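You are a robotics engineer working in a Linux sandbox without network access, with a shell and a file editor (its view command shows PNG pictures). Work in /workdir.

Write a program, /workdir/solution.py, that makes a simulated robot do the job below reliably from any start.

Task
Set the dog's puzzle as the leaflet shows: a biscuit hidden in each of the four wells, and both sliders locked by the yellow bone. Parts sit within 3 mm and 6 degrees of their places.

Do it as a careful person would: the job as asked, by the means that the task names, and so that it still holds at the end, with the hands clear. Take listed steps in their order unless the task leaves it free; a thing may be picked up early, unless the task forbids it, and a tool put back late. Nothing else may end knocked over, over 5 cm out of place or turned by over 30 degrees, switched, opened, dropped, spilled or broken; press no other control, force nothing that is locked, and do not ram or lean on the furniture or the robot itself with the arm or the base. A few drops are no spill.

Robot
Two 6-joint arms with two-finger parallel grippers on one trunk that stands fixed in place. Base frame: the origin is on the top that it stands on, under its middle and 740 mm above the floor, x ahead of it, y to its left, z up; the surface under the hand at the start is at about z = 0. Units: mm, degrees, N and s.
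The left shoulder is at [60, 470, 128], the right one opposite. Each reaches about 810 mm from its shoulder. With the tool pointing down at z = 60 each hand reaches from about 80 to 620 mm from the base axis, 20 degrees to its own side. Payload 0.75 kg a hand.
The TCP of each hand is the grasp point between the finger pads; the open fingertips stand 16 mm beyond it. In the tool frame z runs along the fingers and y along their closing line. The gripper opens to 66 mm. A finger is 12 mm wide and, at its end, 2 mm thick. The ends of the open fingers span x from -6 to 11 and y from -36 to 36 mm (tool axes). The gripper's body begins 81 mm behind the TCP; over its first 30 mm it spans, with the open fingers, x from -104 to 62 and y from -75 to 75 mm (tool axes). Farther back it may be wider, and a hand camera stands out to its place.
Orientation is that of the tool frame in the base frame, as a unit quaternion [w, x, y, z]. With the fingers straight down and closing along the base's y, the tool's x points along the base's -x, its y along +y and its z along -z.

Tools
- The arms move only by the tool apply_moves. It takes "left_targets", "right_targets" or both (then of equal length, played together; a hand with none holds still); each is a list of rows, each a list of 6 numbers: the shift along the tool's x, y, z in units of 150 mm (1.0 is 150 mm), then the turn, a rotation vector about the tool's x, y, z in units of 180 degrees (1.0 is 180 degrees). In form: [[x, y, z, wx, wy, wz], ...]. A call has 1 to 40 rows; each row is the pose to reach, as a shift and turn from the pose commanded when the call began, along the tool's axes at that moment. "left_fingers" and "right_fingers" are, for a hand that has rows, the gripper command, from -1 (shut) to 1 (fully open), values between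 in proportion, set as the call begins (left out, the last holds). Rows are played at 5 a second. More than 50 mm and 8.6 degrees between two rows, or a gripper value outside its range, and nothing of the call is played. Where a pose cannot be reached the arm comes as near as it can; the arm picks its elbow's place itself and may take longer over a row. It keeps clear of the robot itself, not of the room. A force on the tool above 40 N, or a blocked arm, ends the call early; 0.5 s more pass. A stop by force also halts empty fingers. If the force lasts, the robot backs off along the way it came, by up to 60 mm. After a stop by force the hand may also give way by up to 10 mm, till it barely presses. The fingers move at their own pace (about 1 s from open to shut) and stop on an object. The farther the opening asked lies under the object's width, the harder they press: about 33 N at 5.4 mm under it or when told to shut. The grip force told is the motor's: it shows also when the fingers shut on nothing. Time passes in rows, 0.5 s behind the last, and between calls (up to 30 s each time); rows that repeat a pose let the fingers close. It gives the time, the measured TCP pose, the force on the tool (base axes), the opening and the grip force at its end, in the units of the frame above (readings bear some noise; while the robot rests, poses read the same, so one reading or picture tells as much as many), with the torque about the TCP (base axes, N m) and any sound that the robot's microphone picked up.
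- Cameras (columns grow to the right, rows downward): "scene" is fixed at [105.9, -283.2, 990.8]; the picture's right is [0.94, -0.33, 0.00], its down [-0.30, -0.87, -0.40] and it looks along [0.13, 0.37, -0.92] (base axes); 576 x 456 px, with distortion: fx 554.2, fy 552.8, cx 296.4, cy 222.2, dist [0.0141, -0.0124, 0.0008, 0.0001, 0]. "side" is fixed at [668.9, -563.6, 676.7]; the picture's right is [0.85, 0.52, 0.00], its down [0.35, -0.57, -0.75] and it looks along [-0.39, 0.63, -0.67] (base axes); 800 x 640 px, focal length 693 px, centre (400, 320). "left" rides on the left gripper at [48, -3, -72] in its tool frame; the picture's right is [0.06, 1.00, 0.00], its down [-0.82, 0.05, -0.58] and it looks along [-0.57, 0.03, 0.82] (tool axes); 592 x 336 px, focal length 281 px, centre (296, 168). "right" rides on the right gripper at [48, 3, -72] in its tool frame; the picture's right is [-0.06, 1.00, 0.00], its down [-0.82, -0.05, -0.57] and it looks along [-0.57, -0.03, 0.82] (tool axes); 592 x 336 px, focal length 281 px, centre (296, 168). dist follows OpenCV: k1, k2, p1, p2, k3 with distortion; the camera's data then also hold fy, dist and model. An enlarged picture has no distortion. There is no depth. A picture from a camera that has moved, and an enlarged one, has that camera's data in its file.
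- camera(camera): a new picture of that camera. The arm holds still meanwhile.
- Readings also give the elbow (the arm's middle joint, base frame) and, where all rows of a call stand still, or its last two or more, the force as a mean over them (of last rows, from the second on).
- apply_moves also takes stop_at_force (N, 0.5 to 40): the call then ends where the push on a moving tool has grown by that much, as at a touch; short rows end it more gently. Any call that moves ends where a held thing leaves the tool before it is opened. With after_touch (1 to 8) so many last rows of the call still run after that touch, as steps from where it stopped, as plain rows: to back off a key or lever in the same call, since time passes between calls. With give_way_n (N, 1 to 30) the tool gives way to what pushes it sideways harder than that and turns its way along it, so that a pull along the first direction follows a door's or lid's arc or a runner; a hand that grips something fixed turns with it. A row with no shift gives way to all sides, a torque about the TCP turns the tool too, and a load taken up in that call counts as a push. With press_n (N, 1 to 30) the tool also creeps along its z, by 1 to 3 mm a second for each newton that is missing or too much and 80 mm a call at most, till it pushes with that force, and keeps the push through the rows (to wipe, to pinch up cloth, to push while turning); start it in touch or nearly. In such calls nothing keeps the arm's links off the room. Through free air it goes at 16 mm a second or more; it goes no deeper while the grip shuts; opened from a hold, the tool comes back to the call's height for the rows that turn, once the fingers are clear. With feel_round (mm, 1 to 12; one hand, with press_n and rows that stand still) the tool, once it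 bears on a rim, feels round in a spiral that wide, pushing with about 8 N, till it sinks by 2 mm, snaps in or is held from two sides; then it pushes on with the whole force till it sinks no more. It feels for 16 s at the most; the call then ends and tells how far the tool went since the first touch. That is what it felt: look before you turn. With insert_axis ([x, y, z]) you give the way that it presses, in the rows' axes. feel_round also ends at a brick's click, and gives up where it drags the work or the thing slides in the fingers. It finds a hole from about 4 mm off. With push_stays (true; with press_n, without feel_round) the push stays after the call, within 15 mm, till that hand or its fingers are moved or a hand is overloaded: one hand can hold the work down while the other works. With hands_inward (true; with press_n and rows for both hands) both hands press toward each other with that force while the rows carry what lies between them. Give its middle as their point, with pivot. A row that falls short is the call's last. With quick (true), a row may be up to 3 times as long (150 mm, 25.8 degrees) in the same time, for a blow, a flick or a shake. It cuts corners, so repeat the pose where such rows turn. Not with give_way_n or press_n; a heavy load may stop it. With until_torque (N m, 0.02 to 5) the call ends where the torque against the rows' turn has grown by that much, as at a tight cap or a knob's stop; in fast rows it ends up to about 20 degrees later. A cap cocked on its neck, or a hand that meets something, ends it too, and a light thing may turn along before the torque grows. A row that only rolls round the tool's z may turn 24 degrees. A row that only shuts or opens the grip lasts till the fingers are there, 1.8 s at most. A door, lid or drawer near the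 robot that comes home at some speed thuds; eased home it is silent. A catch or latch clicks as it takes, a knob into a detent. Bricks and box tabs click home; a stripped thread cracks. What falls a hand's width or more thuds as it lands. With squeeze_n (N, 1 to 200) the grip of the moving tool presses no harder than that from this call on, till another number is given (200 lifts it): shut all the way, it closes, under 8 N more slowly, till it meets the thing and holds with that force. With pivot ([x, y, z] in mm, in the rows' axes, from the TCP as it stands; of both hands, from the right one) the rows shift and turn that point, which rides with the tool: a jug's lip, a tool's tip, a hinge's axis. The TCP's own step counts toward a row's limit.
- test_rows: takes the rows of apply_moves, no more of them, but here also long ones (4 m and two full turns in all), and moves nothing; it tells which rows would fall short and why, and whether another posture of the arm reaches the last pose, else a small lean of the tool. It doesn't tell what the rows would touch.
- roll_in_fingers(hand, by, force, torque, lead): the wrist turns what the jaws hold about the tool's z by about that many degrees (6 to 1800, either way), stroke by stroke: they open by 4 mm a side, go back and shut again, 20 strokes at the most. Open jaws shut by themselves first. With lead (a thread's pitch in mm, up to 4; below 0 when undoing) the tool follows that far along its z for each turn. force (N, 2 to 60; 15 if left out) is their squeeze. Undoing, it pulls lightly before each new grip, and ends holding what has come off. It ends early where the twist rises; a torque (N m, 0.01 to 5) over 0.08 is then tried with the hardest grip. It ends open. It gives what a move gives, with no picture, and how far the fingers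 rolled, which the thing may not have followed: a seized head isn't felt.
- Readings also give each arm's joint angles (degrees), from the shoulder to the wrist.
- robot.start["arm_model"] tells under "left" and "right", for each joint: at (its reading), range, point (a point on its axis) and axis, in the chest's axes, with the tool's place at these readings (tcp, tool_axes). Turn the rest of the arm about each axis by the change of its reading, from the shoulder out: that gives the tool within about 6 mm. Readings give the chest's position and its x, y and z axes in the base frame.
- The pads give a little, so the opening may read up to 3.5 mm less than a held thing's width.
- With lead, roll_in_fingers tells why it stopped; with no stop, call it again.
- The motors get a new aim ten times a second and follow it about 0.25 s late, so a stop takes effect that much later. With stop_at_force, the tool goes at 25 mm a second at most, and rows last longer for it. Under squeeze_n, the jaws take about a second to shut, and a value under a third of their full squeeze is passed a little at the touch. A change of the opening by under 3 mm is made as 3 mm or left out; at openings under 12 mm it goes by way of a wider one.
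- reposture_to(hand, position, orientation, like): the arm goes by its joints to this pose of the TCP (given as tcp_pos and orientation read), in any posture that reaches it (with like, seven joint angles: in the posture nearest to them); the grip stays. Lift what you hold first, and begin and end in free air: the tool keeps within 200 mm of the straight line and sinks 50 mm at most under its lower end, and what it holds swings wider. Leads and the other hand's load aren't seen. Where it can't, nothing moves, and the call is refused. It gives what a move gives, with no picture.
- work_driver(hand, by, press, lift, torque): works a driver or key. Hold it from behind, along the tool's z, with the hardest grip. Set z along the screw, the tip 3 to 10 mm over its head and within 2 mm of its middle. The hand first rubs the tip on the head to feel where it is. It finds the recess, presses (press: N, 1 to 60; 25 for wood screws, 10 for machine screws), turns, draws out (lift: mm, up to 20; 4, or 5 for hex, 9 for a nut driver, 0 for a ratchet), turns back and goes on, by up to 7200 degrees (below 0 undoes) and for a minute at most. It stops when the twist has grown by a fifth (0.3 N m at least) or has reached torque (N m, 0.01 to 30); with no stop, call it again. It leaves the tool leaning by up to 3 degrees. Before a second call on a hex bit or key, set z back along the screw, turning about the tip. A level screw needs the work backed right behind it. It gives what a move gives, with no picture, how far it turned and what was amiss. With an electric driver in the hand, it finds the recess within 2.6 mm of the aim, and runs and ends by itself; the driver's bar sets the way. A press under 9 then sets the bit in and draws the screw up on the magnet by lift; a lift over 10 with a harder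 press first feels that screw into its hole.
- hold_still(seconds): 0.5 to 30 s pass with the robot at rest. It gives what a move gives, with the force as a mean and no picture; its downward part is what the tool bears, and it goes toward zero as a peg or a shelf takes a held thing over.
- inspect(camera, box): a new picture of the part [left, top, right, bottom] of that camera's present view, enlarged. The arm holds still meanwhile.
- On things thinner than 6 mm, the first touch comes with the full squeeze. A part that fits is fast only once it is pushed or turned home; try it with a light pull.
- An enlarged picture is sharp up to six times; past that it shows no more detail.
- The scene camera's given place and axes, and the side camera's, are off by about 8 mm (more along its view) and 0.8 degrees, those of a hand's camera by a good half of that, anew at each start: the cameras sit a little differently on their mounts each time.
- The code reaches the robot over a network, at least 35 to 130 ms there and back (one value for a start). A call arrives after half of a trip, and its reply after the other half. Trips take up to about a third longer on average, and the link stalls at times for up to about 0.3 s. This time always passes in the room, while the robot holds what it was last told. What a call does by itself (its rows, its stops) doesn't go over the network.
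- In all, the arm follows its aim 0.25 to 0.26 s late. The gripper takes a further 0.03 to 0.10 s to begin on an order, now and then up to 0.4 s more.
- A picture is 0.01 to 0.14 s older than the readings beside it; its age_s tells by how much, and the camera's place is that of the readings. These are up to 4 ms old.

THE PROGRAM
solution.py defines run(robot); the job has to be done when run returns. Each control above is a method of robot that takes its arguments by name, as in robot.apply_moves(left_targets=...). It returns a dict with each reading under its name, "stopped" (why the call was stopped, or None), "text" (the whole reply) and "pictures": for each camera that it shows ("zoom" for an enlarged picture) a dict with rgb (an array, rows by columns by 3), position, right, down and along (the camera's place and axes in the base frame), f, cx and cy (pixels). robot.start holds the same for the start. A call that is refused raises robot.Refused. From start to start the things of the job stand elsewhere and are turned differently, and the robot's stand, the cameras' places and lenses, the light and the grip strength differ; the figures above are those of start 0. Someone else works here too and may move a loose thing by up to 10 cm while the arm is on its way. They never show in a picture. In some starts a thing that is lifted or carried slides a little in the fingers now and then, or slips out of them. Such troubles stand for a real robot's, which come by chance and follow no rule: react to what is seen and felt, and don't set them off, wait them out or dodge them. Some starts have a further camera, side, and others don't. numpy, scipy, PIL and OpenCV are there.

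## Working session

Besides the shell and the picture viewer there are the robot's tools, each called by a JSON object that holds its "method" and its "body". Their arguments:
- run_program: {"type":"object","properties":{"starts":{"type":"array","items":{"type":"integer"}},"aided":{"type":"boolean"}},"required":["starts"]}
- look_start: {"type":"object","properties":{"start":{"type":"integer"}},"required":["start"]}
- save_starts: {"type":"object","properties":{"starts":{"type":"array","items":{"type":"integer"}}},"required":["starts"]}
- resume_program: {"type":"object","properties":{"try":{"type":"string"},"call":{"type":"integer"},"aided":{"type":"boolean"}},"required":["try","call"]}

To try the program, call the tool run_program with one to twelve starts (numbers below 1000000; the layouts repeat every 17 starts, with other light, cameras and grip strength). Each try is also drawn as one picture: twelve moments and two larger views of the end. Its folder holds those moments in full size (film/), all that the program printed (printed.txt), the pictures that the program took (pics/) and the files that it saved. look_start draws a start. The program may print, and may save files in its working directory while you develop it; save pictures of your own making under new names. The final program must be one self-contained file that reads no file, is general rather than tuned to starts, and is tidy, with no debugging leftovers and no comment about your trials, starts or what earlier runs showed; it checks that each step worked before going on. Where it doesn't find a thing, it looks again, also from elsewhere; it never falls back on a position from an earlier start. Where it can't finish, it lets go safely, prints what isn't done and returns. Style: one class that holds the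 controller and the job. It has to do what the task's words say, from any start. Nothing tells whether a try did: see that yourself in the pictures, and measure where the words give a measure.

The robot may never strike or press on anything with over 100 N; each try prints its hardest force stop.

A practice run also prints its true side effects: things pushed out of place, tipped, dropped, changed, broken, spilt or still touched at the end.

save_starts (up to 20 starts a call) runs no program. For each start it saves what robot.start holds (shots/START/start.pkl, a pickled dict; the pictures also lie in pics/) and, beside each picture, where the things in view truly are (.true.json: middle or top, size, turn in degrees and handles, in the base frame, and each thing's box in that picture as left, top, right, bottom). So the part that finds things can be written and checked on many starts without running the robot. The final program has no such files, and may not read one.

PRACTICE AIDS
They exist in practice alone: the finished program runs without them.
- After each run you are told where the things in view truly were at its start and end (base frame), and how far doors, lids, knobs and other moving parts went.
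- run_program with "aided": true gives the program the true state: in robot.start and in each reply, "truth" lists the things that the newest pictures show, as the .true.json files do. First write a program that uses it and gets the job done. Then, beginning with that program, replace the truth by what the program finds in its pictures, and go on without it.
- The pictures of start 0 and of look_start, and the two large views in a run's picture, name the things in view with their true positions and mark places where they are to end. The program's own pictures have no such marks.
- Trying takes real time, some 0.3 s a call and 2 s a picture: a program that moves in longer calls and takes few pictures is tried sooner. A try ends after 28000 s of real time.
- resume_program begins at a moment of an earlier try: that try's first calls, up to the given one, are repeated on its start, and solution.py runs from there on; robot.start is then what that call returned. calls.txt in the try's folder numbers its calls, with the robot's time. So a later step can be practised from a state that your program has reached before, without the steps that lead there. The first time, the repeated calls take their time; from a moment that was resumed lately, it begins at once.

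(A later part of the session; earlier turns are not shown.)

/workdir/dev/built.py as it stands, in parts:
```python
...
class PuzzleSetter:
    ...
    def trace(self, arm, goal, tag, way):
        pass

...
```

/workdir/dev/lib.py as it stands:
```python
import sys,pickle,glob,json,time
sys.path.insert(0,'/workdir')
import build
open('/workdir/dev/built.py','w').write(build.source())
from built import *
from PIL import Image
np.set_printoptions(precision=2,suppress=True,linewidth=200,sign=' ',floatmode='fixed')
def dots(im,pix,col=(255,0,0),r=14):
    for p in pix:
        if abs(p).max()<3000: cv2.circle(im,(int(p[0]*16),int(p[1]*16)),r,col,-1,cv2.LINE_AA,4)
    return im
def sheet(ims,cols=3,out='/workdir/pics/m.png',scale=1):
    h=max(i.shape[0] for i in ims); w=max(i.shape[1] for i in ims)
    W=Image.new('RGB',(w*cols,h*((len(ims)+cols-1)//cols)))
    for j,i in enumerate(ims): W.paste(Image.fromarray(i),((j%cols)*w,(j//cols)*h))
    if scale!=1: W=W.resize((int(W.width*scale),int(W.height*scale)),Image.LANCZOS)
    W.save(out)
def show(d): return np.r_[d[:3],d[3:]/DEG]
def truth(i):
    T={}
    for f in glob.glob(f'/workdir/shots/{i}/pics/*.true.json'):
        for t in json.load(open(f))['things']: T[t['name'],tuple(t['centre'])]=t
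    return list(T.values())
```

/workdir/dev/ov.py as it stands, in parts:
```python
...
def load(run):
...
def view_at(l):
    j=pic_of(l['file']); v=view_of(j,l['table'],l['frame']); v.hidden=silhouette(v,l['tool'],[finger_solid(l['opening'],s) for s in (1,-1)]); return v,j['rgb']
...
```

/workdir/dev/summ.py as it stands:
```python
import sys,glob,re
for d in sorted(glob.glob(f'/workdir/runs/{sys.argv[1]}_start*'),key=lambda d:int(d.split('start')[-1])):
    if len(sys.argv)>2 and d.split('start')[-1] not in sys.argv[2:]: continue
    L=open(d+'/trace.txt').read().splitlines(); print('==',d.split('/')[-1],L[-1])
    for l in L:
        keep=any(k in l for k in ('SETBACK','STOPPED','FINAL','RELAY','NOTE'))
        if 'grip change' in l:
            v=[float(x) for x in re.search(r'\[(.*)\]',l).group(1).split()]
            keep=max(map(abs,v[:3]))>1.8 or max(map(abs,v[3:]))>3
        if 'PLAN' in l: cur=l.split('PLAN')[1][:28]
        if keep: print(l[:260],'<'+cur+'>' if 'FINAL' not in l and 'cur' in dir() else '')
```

View /workdir/start0/pics/000_side.png

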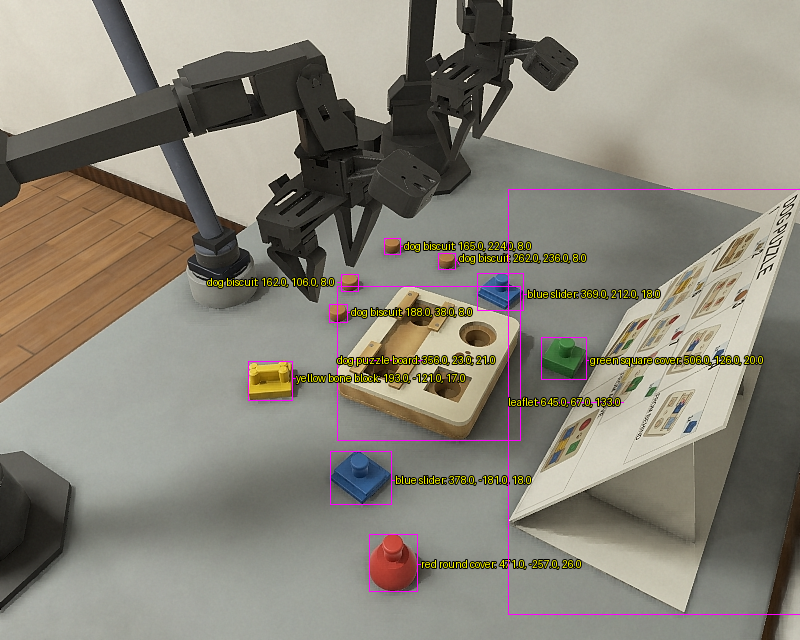

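```bash
cd /workdir/dev && cat t_well.py t_hue2.py; python3 t_well.py 2>&1 | tail -40; python3 summ.py 019 | grep -v "centre from\|centred to" | cut -c1-200 | head -90
```

```text
from ov import *
import re
rows=[]
for run in sorted(glob.glob('/workdir/runs/016_*'))+sorted(glob.glob('/workdir/runs/015_*')):
    run=run.split('/')[-1]; L,m=load(run)
    lines=open(f'/workdir/runs/{run}/trace.txt').read().splitlines()
    cs=[int(l.split()[0]) for l in lines if 'INSPECT bis' in l]
    first=[c for c in sorted(L) if c<28]
    for c in first+cs:
        l=L[c]; v,im=view_at(l)
        b=fit_board(v,levelled(l['board']),spread_of(30,15,4,8) if c<28 else spread_of(8,1,.3,4),(22,20,14,9,6,4,2,2))
        if b.share<.85: continue
        b=b.pose
        for w in WELLS:
            full=any(np.hypot(*(p[:2,3]-w))<6 for n,p in l['placed'])
            f=fit_biscuit_in_well(v,b,pose((*w,9))); at=inverse(b)@f.pose
            pts=turned(((9,15.3),(6,15.3),(3,15.3)),count=10); ok=in_sight(v,b,transform(at,pts)); px=project(v,f.pose,pts)[ok]
            if len(px): px=px[sample(grown(v.hidden,3),px,1)==0]
            if len(px)<5 or f.count<8: continue
            rows.append([full,f.share,f.count,np.hypot(*(at[:2,3]-w)),*[np.median(sample(a,px)) for a in (v.hue,v.saturation,v.value)],len(px),int(run.split('start')[1]),c])
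rows=np.array(rows); np.save('well.npy',rows)
for k,n in ((1,'full'),(0,'empty')):
    r=rows[rows[:,0]==k]; print(n,len(r)); print(np.percentile(r[:,1:8],[0,2,10,50,90,98,100],axis=0))
from ov import *
import re
ims=[]; rows=[]
for run in sorted(glob.glob('/workdir/runs/016_*'))+sorted(glob.glob('/workdir/runs/015_*')):
    run=run.split('/')[-1]; L,m=load(run)
    cs=[int(l.split()[0]) for l in open(f'/workdir/runs/{run}/trace.txt') if 'INSPECT bis' in l]
    c=cs[2]; l=L[c]; v,im=view_at(l); b=l['board']
    free=lambda px: px[sample(grown(v.hidden,4),px,1)==0]
    def stat(pts):
        pts=pts[in_sight(v,b,pts+Z*.3)]
        if not len(pts): return [np.nan]*3
        px=free(project(v,b,pts))
        return [np.median(sample(a,px)) for a in (v.hue,v.saturation,v.value)] if len(px)>2 else [np.nan]*3
    bis=np.vstack([transform(p,turned(((7,15.3),(3,15.3)),count=8)) for n,p in l['placed']])
    rail=grid((-70,-60,-50,50,60,70),(-68,-12),(42,)); floor=grid((-25,-10,0,10,25),(-50,-40,-30),(29,))
    print(run[-7:],l['side'][0],'bis',np.round(stat(bis),2),'rail',np.round(stat(rail),2),'floor',np.round(stat(floor),2))
    if len(ims)<8 and run[-1] in '2468':
        h=np.clip((v.hue-15)/30,0,1)*255; h=cv2.applyColorMap(h.astype(np.uint8),cv2.COLORMAP_JET)[...,::-1]*(v.saturation>0.3)[...,None]
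        ims+=[im,h.astype(np.uint8)]
sheet(ims,2,scale=0.8)
full 159
[[  0.66  10.00   0.08  25.76   0.42   0.57   5.00]
 [  0.72  13.00   0.22  26.15   0.52   0.69   5.00]
 [  0.85  18.00   0.50  26.42   0.53   0.88  15.80]
 [  0.95  35.00   1.43  27.06   0.55   1.18  30.00]
 [  1.00  40.00   3.10  28.63   0.59   1.35  30.00]
 [  1.00  40.00   4.45  29.47   0.62   1.42  30.00]
 [  1.00  40.00   4.95  30.12   0.65   1.60  30.00]]
empty 157
[[  0.20   8.00   0.29  26.47   0.23   0.36  11.00]
 [  0.20   8.00   1.05  27.45   0.26   0.54  15.00]
 [  0.24   8.00   1.88  29.70   0.35   0.60  27.00]
 [  0.37  11.00   4.30  32.00   0.47   0.82  30.00]
 [  0.57  16.00   5.95  33.06   0.51   1.05  30.00]
 [  0.67  21.88   6.70  34.07   0.53   1.47  30.00]
 [  0.81  25.00   7.28  34.42   0.57   1.59  30.00]]
== 019_start0  202  347.9 END cpu 68
   8   11.4 NOTE mount share 0.77 
  49   88.8 NOTE DROP biscuit [-19.7 -68.1 96.2] < biscuit left [262 239] -> [>
  52   91.1 SETBACK in check_grip : the biscuit has slipped out  < biscuit left [262 239] -> [>
  57  100.6 NOTE search biscuit < biscuit left [262 239] -> [>
  62  110.5 NOTE stray biscuit None true  < biscuit left [262 239] -> [>
  65  114.6 NOTE stray biscuit ('[399.1 -13.0 48.5]', 'tilt 74 share 0.75 match 0.70 hug 0.49') true [-37.6 -104.4 -11.4] tilt 0 yaw -0 < biscuit left [262 239] -> [>
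  65  114.6 SETBACK in plan : neither hand can bring a biscuit to its place  < biscuit left [262 239] -> [>
  69  121.4 NOTE search biscuit < biscuit left [262 239] -> [>
  74  129.7 NOTE stray biscuit None true  < biscuit left [262 239] -> [>
  77  134.0 NOTE stray biscuit ('[397.9 -11.8 40.0]', 'tilt 26 share 0.67 match 0.73 hug 0.61') true [-36.3 -103.3 -2.8] tilt 0 yaw -0 < biscuit left [262 239] -> [>
  80  141.1 SETBACK in pick : the biscuit is no longer where it was  < biscuit left [398 -12] -> [>
  84  147.3 NOTE search biscuit < biscuit left [398 -12] -> [>
  89  155.8 NOTE stray biscuit None true  < biscuit left [398 -12] -> [>
  92  159.9 NOTE stray biscuit ('[403.5 -11.6 48.2]', 'tilt 83 share 0.73 match 0.71 hug 0.50') true [-36.8 -108.7 -11.0] tilt 0 yaw -0 < biscuit left [398 -12] -> [>
  92  159.9 SETBACK in plan : neither hand can bring a biscuit to its place  < biscuit left [398 -12] -> [>
  96  166.9 NOTE search biscuit < biscuit left [398 -12] -> [>
 101  175.5 NOTE stray biscuit None true  < biscuit left [398 -12] -> [>
 104  180.0 NOTE stray biscuit None true  < biscuit left [398 -12] -> [>
 107  184.6 NOTE stray biscuit None true  < biscuit left [398 -12] -> [>
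 110  189.0 NOTE stray biscuit None true  < biscuit left [398 -12] -> [>
 114  198.8 NOTE stray biscuit None true  < biscuit left [398 -12] -> [>
 117  203.6 NOTE stray biscuit None true  < biscuit left [398 -12] -> [>
 120  208.4 NOTE stray biscuit ('[410.1 70.0 33.2]', 'tilt 41 share 0.95 match 0.91 hug 1.00') true [43.4 -125.7 4.6] tilt 0 yaw -0 < biscuit left [398 -12] -> [>
 120  208.4 SETBACK in plan : neither hand can bring a biscuit to its place  < biscuit left [398 -12] -> [>
 124  215.4 NOTE search biscuit < biscuit left [398 -12] -> [>
 129  224.0 NOTE stray biscuit None true  < biscuit left [398 -12] -> [>
 132  228.4 NOTE stray biscuit None true  < biscuit left [398 -12] -> [>
 135  233.0 NOTE stray biscuit None true  < biscuit left [398 -12] -> [>
 138  237.5 NOTE stray biscuit None true  < biscuit left [398 -12] -> [>
 142  247.4 NOTE stray biscuit None true  < biscuit left [398 -12] -> [>
 145  252.3 NOTE stray biscuit None true  < biscuit left [398 -12] -> [>
 148  257.1 NOTE stray biscuit ('[410.2 69.7 32.8]', 'tilt 41 share 1.00 match 0.89 hug 1.00') true [43.1 -125.5 4.9] tilt 0 yaw -0 < biscuit left [398 -12] -> [>
 148  257.1 SETBACK in plan : neither hand can bring a biscuit to its place  < biscuit left [398 -12] -> [>
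 152  264.2 NOTE search biscuit < biscuit left [398 -12] -> [>
 157  272.7 NOTE stray biscuit None true  < biscuit left [398 -12] -> [>
 160  277.2 NOTE stray biscuit ('[397.7 -10.0 40.1]', 'tilt 16 share 0.75 match 0.74 hug 0.71') true [-34.5 -103.2 -2.9] tilt 0 yaw -0 < biscuit left [398 -12] -> [>
 163  282.5 SETBACK in pick : the biscuit is no longer where it was  < biscuit left [398 -10] -> [>
 167  287.9 NOTE search biscuit < biscuit left [398 -10] -> [>
 172  296.6 NOTE stray biscuit None true  < biscuit left [398 -10] -> [>
 175  301.3 NOTE stray biscuit ('[400.0 -13.1 48.6]', 'tilt 81 share 0.68 match 0.71 hug 0.49') true [-38.0 -105.1 -11.3] tilt 0 yaw -0 < biscuit left [398 -10] -> [>
 175  301.3 SETBACK in plan : neither hand can bring a biscuit to its place  < biscuit left [398 -10] -> [>
 179  308.3 NOTE search biscuit < biscuit left [398 -10] -> [>
 184  316.9 NOTE stray biscuit None true  < biscuit left [398 -10] -> [>
 187  321.3 NOTE stray biscuit ('[397.9 -12.1 51.0]', 'tilt 77 share 0.72 match 0.75 hug 0.69') true [-37.0 -103.4 -13.5] tilt 0 yaw -0 < biscuit left [398 -10] -> [>
 187  321.3 SETBACK in plan : neither hand can bring a biscuit to its place  < biscuit left [398 -10] -> [>
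 191  328.1 NOTE search biscuit < biscuit left [398 -10] -> [>
 196  336.6 NOTE stray biscuit None true  < biscuit left [398 -10] -> [>
 199  341.0 NOTE stray biscuit ('[405.4 -15.3 38.3]', 'tilt 56 share 0.65 match 0.70 hug 0.44') true [-40.9 -110.4 -0.9] tilt 0 yaw -0 < biscuit left [398 -10] -> [>
 199  341.0 SETBACK in plan : neither hand can bring a biscuit to its place  < biscuit left [398 -10] -> [>
 202  347.9 FINAL sl[-131.1 72.7 -28.5] tilt 0 yaw 76 | sl[149.7 40.6 -28.5] tilt 0 yaw 75 | bo[126.2 -137.2 -29.0] tilt 0 yaw -57 | ro[342.5 39.1 -29.0] tilt 0 yaw -0 | sq[-138.8 113.9 -29.0] tilt 0 
== 019_start1  834 1168.1 END cpu 116
  46   85.2 NOTE DROP biscuit [-73.2 4.0 63.9] < biscuit right [1 -150] -> [>
  49   87.5 SETBACK in check_grip : the biscuit has slipped out  < biscuit right [1 -150] -> [>
  54   94.2 NOTE search biscuit < biscuit right [1 -150] -> [>
  59  102.3 NOTE stray biscuit None true  < biscuit right [1 -150] -> [>
  62  106.4 NOTE stray biscuit None true  < biscuit right [1 -150] -> [>
  65  110.4 NOTE stray biscuit None true  < biscuit right [1 -150] -> [>
  68  114.2 NOTE stray biscuit None true  < biscuit right [1 -150] -> [>
  71  118.1 NOTE stray biscuit None true  < biscuit right [1 -150] -> [>
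  74  121.8 NOTE stray biscuit None true  < biscuit right [1 -150] -> [>
  77  125.0 NOTE stray biscuit None true  < biscuit right [1 -150] -> [>
  80  128.6 NOTE stray biscuit None true  < biscuit right [1 -150] -> [>
  83  132.1 NOTE stray biscuit None true  < biscuit right [1 -150] -> [>
  86  136.3 NOTE stray biscuit None true  < biscuit right [1 -150] -> [>
  89  139.9 NOTE stray biscuit None true  < biscuit right [1 -150] -> [>
  92  143.9 NOTE stray biscuit None true  < biscuit right [1 -150] -> [>
  95  147.1 NOTE stray biscuit None true  < biscuit right [1 -150] -> [>
  98  151.6 NOTE stray biscuit None true  < biscuit right [1 -150] -> [>
 102  160.4 NOTE stray biscuit None true  < biscuit right [1 -150] -> [>
 105  164.3 NOTE stray biscuit None true  < biscuit right [1 -150] -> [>
 108  168.2 NOTE stray biscuit None true  < biscuit right [1 -150] -> [>
 170  246.8 SETBACK in inspect : the biscuit under the second slider does not lie in its place  < biscuit right [256 -255] ->>
 174  253.4 NOTE search biscuit < biscuit right [256 -255] ->>
 179  262.1 NOTE stray biscuit None true  < biscuit right [256 -255] ->>
 182  266.2 NOTE stray biscuit None true  < biscuit right [256 -255] ->>
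 185  270.2 NOTE stray biscuit None true  < biscuit right [256 -255] ->>
 188  274.1 NOTE stray biscuit None true  < biscuit right [256 -255] ->>
 191  278.1 NOTE stray biscuit None true  < biscuit right [256 -255] ->>
 194  281.6 NOTE stray biscuit None true  < biscuit right [256 -255] ->>
 197  284.8 NOTE stray biscuit None true  < biscuit right [256 -255] ->>
 200  288.4 NOTE stray biscuit None true  < biscuit right [256 -255] ->>
 203  292.0 NOTE stray biscuit None true  < biscuit right [256 -255] ->>
 206  296.0 NOTE stray biscuit None true  < biscuit right [256 -255] ->>
 209  299.1 NOTE stray biscuit None true  < biscuit right [256 -255] ->>
 212  303.4 NOTE stray biscuit None true  < biscuit right [256 -255] ->>
 216  311.3 NOTE stray biscuit None true  < biscuit right [256 -255] ->>
 244  349.3 SETBACK in inspect : the biscuit under the second slider does not lie in its place  < biscuit right [256 -255] ->>
 248  356.0 NOTE search biscuit < biscuit right [256 -255] ->>
 253  364.3 NOTE stray biscuit None true  < biscuit right [256 -255] ->>Traceback (most recent call last):
  File "/workdir/dev/summ.py", line 11, in <module>
    if keep: print(l[:260],'<'+cur+'>' if 'FINAL' not in l and 'cur' in dir() else '')
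             ~~~~~^^^^^^^^^^^^^^^^^^^^^^^^^^^^^^^^^^^^^^^^^^^^^^^^^^^^^^^^^^^^^^^^^^^^
BrokenPipeError: [Errno 32] Broken pipe
```

```bash
cd /workdir/dev && for s in 0 1 2 3 4 5; do echo "== $s"; grep -n "DROP\|NOTE stray.*true \[" ../runs/019_start$s/trace.txt | cut -c1-170 | head -5; done; cat > t_str.py <<'E'
from ov import *
ims=[]
for s in range(6):
    run=f'019_start{s}'; L,m=load(run)
    cs=[int(l.split()[0]) for l in open(f'/workdir/runs/{run}/trace.txt') if 'NOTE stray' in l][:3]
    for c in cs:
        v,im=view_at(L[c]); im=im.copy(); cv2.putText(im,f'{s}/{c}',(5,20),0,0.6,(255,0,0),2); ims.append(im)
sheet(ims,3,scale=0.8)
E
python3 t_str.py
```

```text
== 0
44:  49   88.8 NOTE DROP biscuit [-19.7 -68.1 96.2]
64:  65  114.6 NOTE stray biscuit ('[399.1 -13.0 48.5]', 'tilt 74 share 0.75 match 0.70 hug 0.49') true [-37.6 -104.4 -11.4] tilt 0 yaw -0
84:  77  134.0 NOTE stray biscuit ('[397.9 -11.8 40.0]', 'tilt 26 share 0.67 match 0.73 hug 0.61') true [-36.3 -103.3 -2.8] tilt 0 yaw -0
109:  92  159.9 NOTE stray biscuit ('[403.5 -11.6 48.2]', 'tilt 83 share 0.73 match 0.71 hug 0.50') true [-36.8 -108.7 -11.0] tilt 0 yaw -0
170: 120  208.4 NOTE stray biscuit ('[410.1 70.0 33.2]', 'tilt 41 share 0.95 match 0.91 hug 1.00') true [43.4 -125.7 4.6] tilt 0 yaw -0
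== 1
42:  46   85.2 NOTE DROP biscuit [-73.2 4.0 63.9]
929: 603  848.1 NOTE DROP slider [-48.8 -151.8 89.4]
1080: 746 1033.6 NOTE DROP bone [1.7 -57.5 74.5]
1088: 759 1050.5 NOTE stray bone ('[363.5 -7.0 34.0]', 'tilt 12 share 0.94 match 0.94 hug 0.99') true [-0.8 3.9 0.1] tilt 12 yaw 0
1096: 768 1064.5 NOTE stray bone ('[363.1 -7.0 34.0]', 'tilt 11 share 0.96 match 0.93 hug 0.97') true [-0.7 3.9 0.1] tilt 12 yaw 0
== 2
42:  43   82.9 NOTE DROP biscuit [53.9 56.5 83.7]
281: 283  387.0 NOTE DROP slider [-4.6 -33.1 59.2]
289: 296  404.0 NOTE stray slider ('[356.6 42.8 27.9]', 'tilt 6 share 0.91 match 0.97 hug 0.93') true [0.1 -2.2 2.3] tilt 0 yaw 0
440: 429  585.9 NOTE DROP bone [13.4 -182.5 71.7]
502: 487  665.7 NOTE DROP round cover [-141.1 118.1 78.5]
== 3
44:  49   85.2 NOTE DROP biscuit [1.7 -38.9 76.3]
191: 122  194.8 NOTE stray biscuit ('[137.7 -25.3 34.8]', 'tilt 55 share 0.65 match 0.70 hug 0.62') true [-18.4 -97.3 -5.9] tilt 0 yaw 0
365: 204  328.1 NOTE stray biscuit ('[227.4 -27.0 42.5]', 'tilt 16 share 0.82 match 0.96 hug 0.91') true [67.1 -73.2 -13.0] tilt 0 yaw 0
399: 223  359.0 NOTE stray biscuit ('[133.0 -21.1 26.9]', 'tilt 75 share 0.61 match 0.76 hug 0.68') true [-23.8 -93.6 2.4] tilt 0 yaw 0
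576: 305  491.9 NOTE stray biscuit ('[225.9 -24.9 43.7]', 'tilt 18 share 0.86 match 0.96 hug 0.88') true [65.3 -71.7 -14.3] tilt 0 yaw 0
== 4
44:  48   84.6 NOTE DROP biscuit [9.9 0.5 67.5]
== 5
42:  44   79.4 NOTE DROP biscuit [61.7 -154.3 79.8]Traceback (most recent call last):
  File "/workdir/dev/t_str.py", line 4, in <module>
    run=f'019_start{s}'; L,m=load(run)
                             ~~~~^^^^^
  File "/workdir/dev/ov.py", line 12, in load
    l['file']=m[l['call']]; out[l['call']]=l
              ~^^^^^^^^^^^
KeyError: 231
```

View /workdir/pics/m.png

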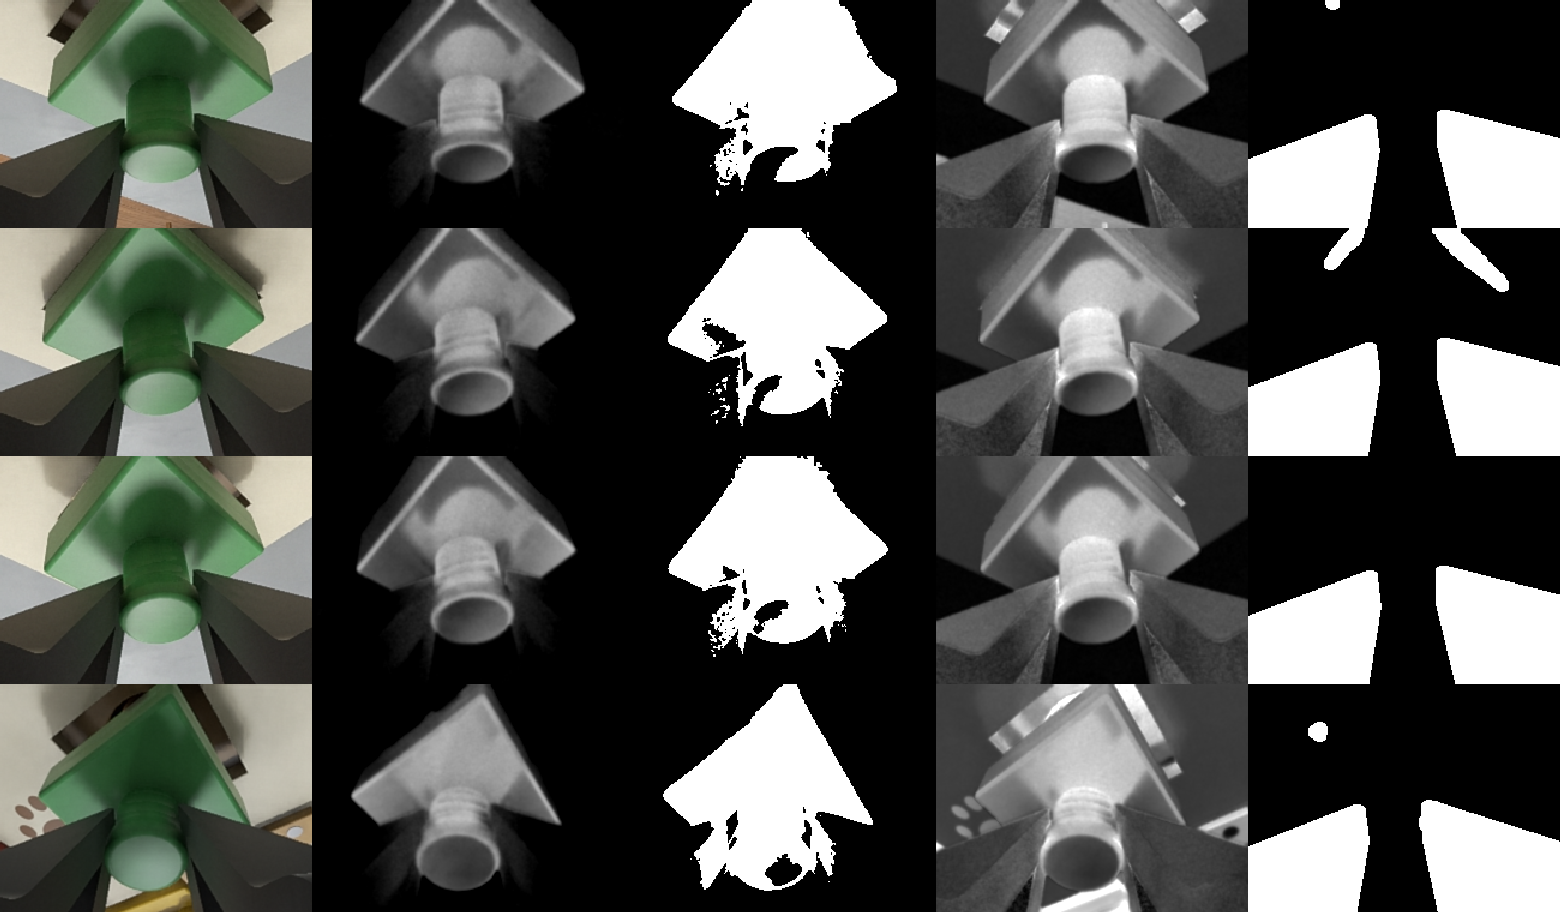

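```bash
cd /workdir/dev && sed -i "s/        l\['file'\]=m\[l\['call'\]\]; out\[l\['call'\]\]=l/        if l['call'] in m: l['file']=m[l['call']]; out[l['call']]=l/" ov.py && ls ../runs/019_start1/pics | grep -c png; cat > t_str.py <<'E'
from ov import *
ims=[]
for s in range(6):
    run=f'019_start{s}'; L,m=load(run)
    cs=[int(l.split()[0]) for l in open(f'/workdir/runs/{run}/trace.txt') if 'NOTE stray' in l][:3]
    for c in cs:
        if c not in L: continue
        v,im=view_at(L[c]); im=im.copy(); cv2.putText(im,f'{s}/{c}',(5,20),0,0.6,(255,0,0),2); ims.append(im)
sheet(ims,3,scale=0.8)
E
python3 t_str.py
```

```text
273
```

View /workdir/pics/m.png

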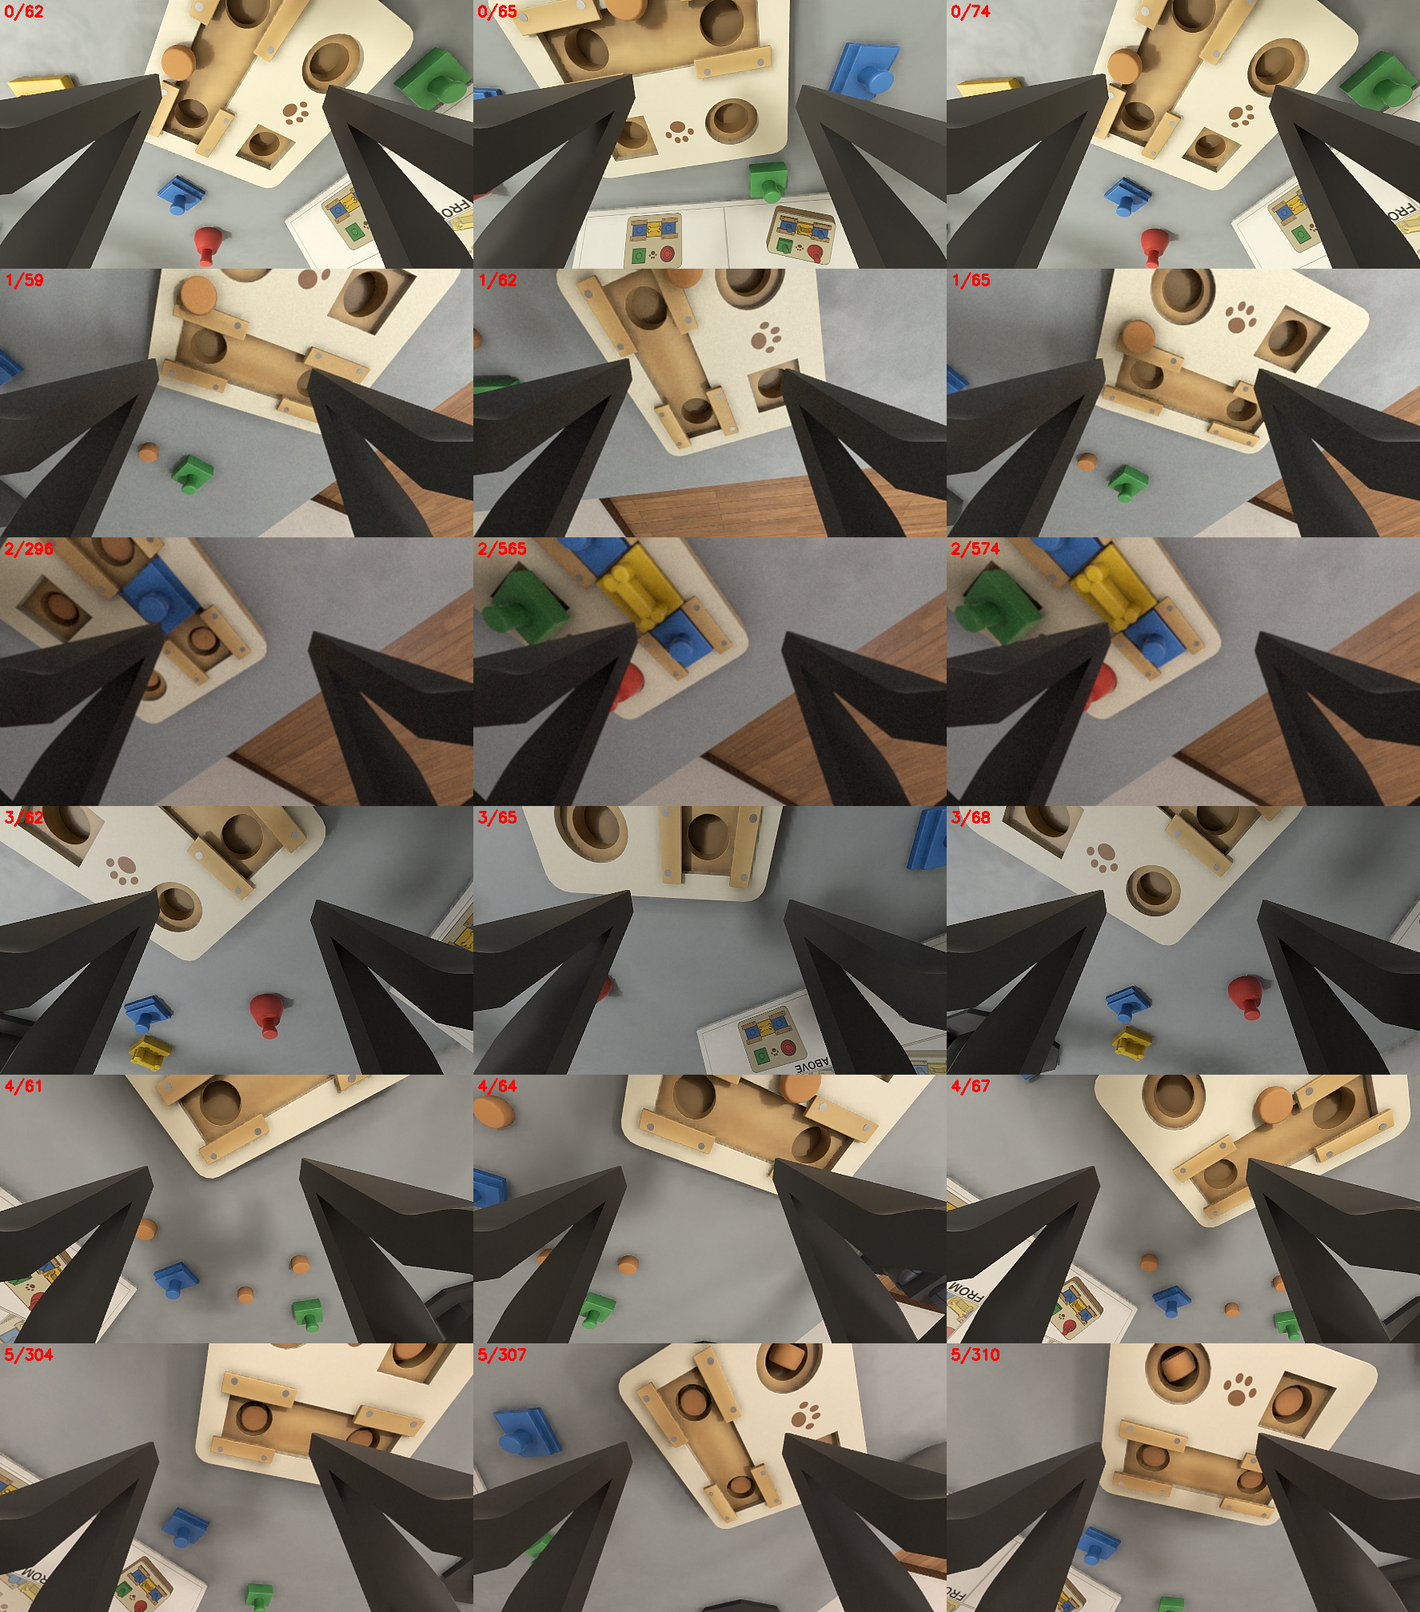

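```bash
cd /workdir/dev && grep -n "PLAN\|SETBACK\|DROP\|picked\|STOPPED\|INSPECT" ../runs/019_start5/trace.txt | cut -c1-170 | head -40; cat > t_str2.py <<'E'
from ov import *
ims=[]
for s,c in ((0,62),(0,65),(1,59),(1,65),(2,296),(3,204),(4,67),(5,310)):
    run=f'019_start{s}'; L,m=load(run); v,im=view_at(L[c])
    h=np.clip((v.hue-20*v.saturation-12)/16,0,1)*255; h=cv2.applyColorMap(h.astype(np.uint8),cv2.COLORMAP_JET)[...,::-1]*(v.saturation>0.3)[...,None]
    ims+=[im,h.astype(np.uint8)]
sheet(ims,4,scale=0.66)
E
python3 t_str2.py
```

```text
25:  28   54.4 PLAN biscuit left [262 271] -> [56 -40]  yaw 75 lean 0 cost 1.3
34:  40   72.7   picked span 25.8 grip err [-0.4 -0.9 2.0 -0.1 -0.2 -0.1]
42:  44   79.4 NOTE DROP biscuit [61.7 -154.3 79.8]
43:  47   81.6 SETBACK in check_grip : the biscuit has slipped out 
46:  52   87.3 PLAN biscuit left [382 277] -> [56 -40]  yaw 15 lean 0 cost 1.5
55:  66  107.2   picked span 25.2 grip err [-0.4 -0.0 0.6 -0.3 -0.4 0.0]
80:  79  122.8   INSPECT biscuit share 1.00 n 40 hug 0.00 afloat 0 [1.0 -3.1 -0.0 0.0 -0.0 -0.0] true [1.0 -3.0 0.0] tilt 0 yaw -0
81:  79  122.8 PLAN biscuit left [324 162] -> [52 46]  yaw 60 lean 0 cost 1.6
83:  82  125.9 SETBACK in pick : the biscuit is not where it was 
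86:  86  131.4 PLAN biscuit left [242 221] -> [52 46]  yaw 195 lean 0 cost 1.7
95:  98  151.4   picked span 25.8 grip err [1.0 0.1 0.6 -0.2 -0.1 -0.0]
129: 116  169.6   INSPECT biscuit share 1.00 n 40 hug 0.00 afloat 0 [-1.2 1.5 0.0 0.0 -0.0 0.0] true [-1.5 1.1 0.0] tilt 0 yaw 0
130: 116  169.6 PLAN biscuit left [323 249] -> [-56 -40]  yaw 330 lean -10 cost 3.6
139: 127  185.2   picked span 25.8 grip err [1.8 -0.7 1.0 -0.2 -0.3 -0.3]
169: 145  206.5   INSPECT biscuit share 0.97 n 39 hug 0.00 afloat 0 [-2.6 0.7 0.0 0.0 -0.0 -0.0] true [-3.1 1.7 0.0] tilt 0 yaw -0
184: 166  235.1   INSPECT biscuit share 1.00 n 40 hug 0.00 afloat 0 [0.1 -1.0 -0.0 0.0 -0.0 0.0] true [0.3 -0.5 0.0] tilt 0 yaw -0
200: 184  259.1   INSPECT biscuit share 0.95 n 38 hug 0.00 afloat 0 [-0.1 0.0 -0.0 0.0 -0.0 -0.0] true [-0.3 -0.1 0.0] tilt 0 yaw -0
202: 184  259.1 PLAN biscuit left [314 150] -> [-52 46]  yaw 300 lean 20 cost 4.4
209: 192  270.5 SETBACK in pick : the biscuit is no longer where it was 
213: 197  277.1 PLAN biscuit left [324 162] -> [-52 46]  yaw 330 lean 20 cost 4.9
220: 206  291.6 SETBACK in pick : the biscuit is no longer where it was 
224: 211  298.2 PLAN biscuit left [323 162] -> [-52 46]  yaw 210 lean 20 cost 5.3
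226: 214  309.9 SETBACK in pick : the biscuit is not where it was 
229: 218  317.6 PLAN biscuit left [324 162] -> [-52 46]  yaw 210 lean 20 cost 5.0
231: 221  328.5 SETBACK in pick : the biscuit is not where it was 
234: 225  336.3 PLAN biscuit left [318 152] -> [-52 46]  yaw 255 lean 20 cost 5.4
241: 234  351.5 SETBACK in pick : the biscuit is no longer where it was 
245: 239  359.9 PLAN biscuit left [324 162] -> [-52 46]  yaw 0 lean -20 cost 5.7
247: 242  368.5 SETBACK in pick : the biscuit is not where it was 
250: 246  373.0 PLAN biscuit left [323 162] -> [-52 46]  yaw 315 lean -20 cost 5.7
252: 249  380.6 SETBACK in pick : the biscuit is not where it was 
255: 253  385.3 PLAN biscuit left [324 162] -> [-52 46]  yaw 225 lean -20 cost 6.5
257: 256  395.1 SETBACK in pick : the biscuit is not where it was 
260: 260  402.0 PLAN biscuit left [323 162] -> [-52 46]  yaw 285 lean 20 cost 5.7
269: 272  419.1   picked span 25.8 grip err [-0.6 0.6 -1.9 0.8 0.8 -0.3]
297: 288  437.5   INSPECT biscuit share 0.33 n 13 hug 0.00 afloat 0 [-2.8 2.0 0.0 -0.0 -0.0 0.0] true [-0.8 3.2 5.0] tilt 90 yaw 0
302: 292  447.5   INSPECT biscuit share 0.53 n 21 hug 0.00 afloat 0 [2.0 1.4 -0.0 0.0 0.0 -0.0] true [-0.8 3.2 5.0] tilt 90 yaw 0
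306: 295  451.1   INSPECT biscuit share 0.55 n 22 hug 0.00 afloat 0 [1.7 1.1 -0.0 -0.0 0.0 -0.0] true [-0.8 3.2 5.0] tilt 90 yaw 0
307: 295  451.1 SETBACK in inspect : the biscuit under the round cover does not lie in its place 
314: 304  466.3   INSPECT biscuit share 0.00 n 0 hug 0.00 afloat 0 [0.0 0.0 0.0 0.0 0.0 0.0] true [-0.8 3.2 5.0] tilt 90 yaw 0
```

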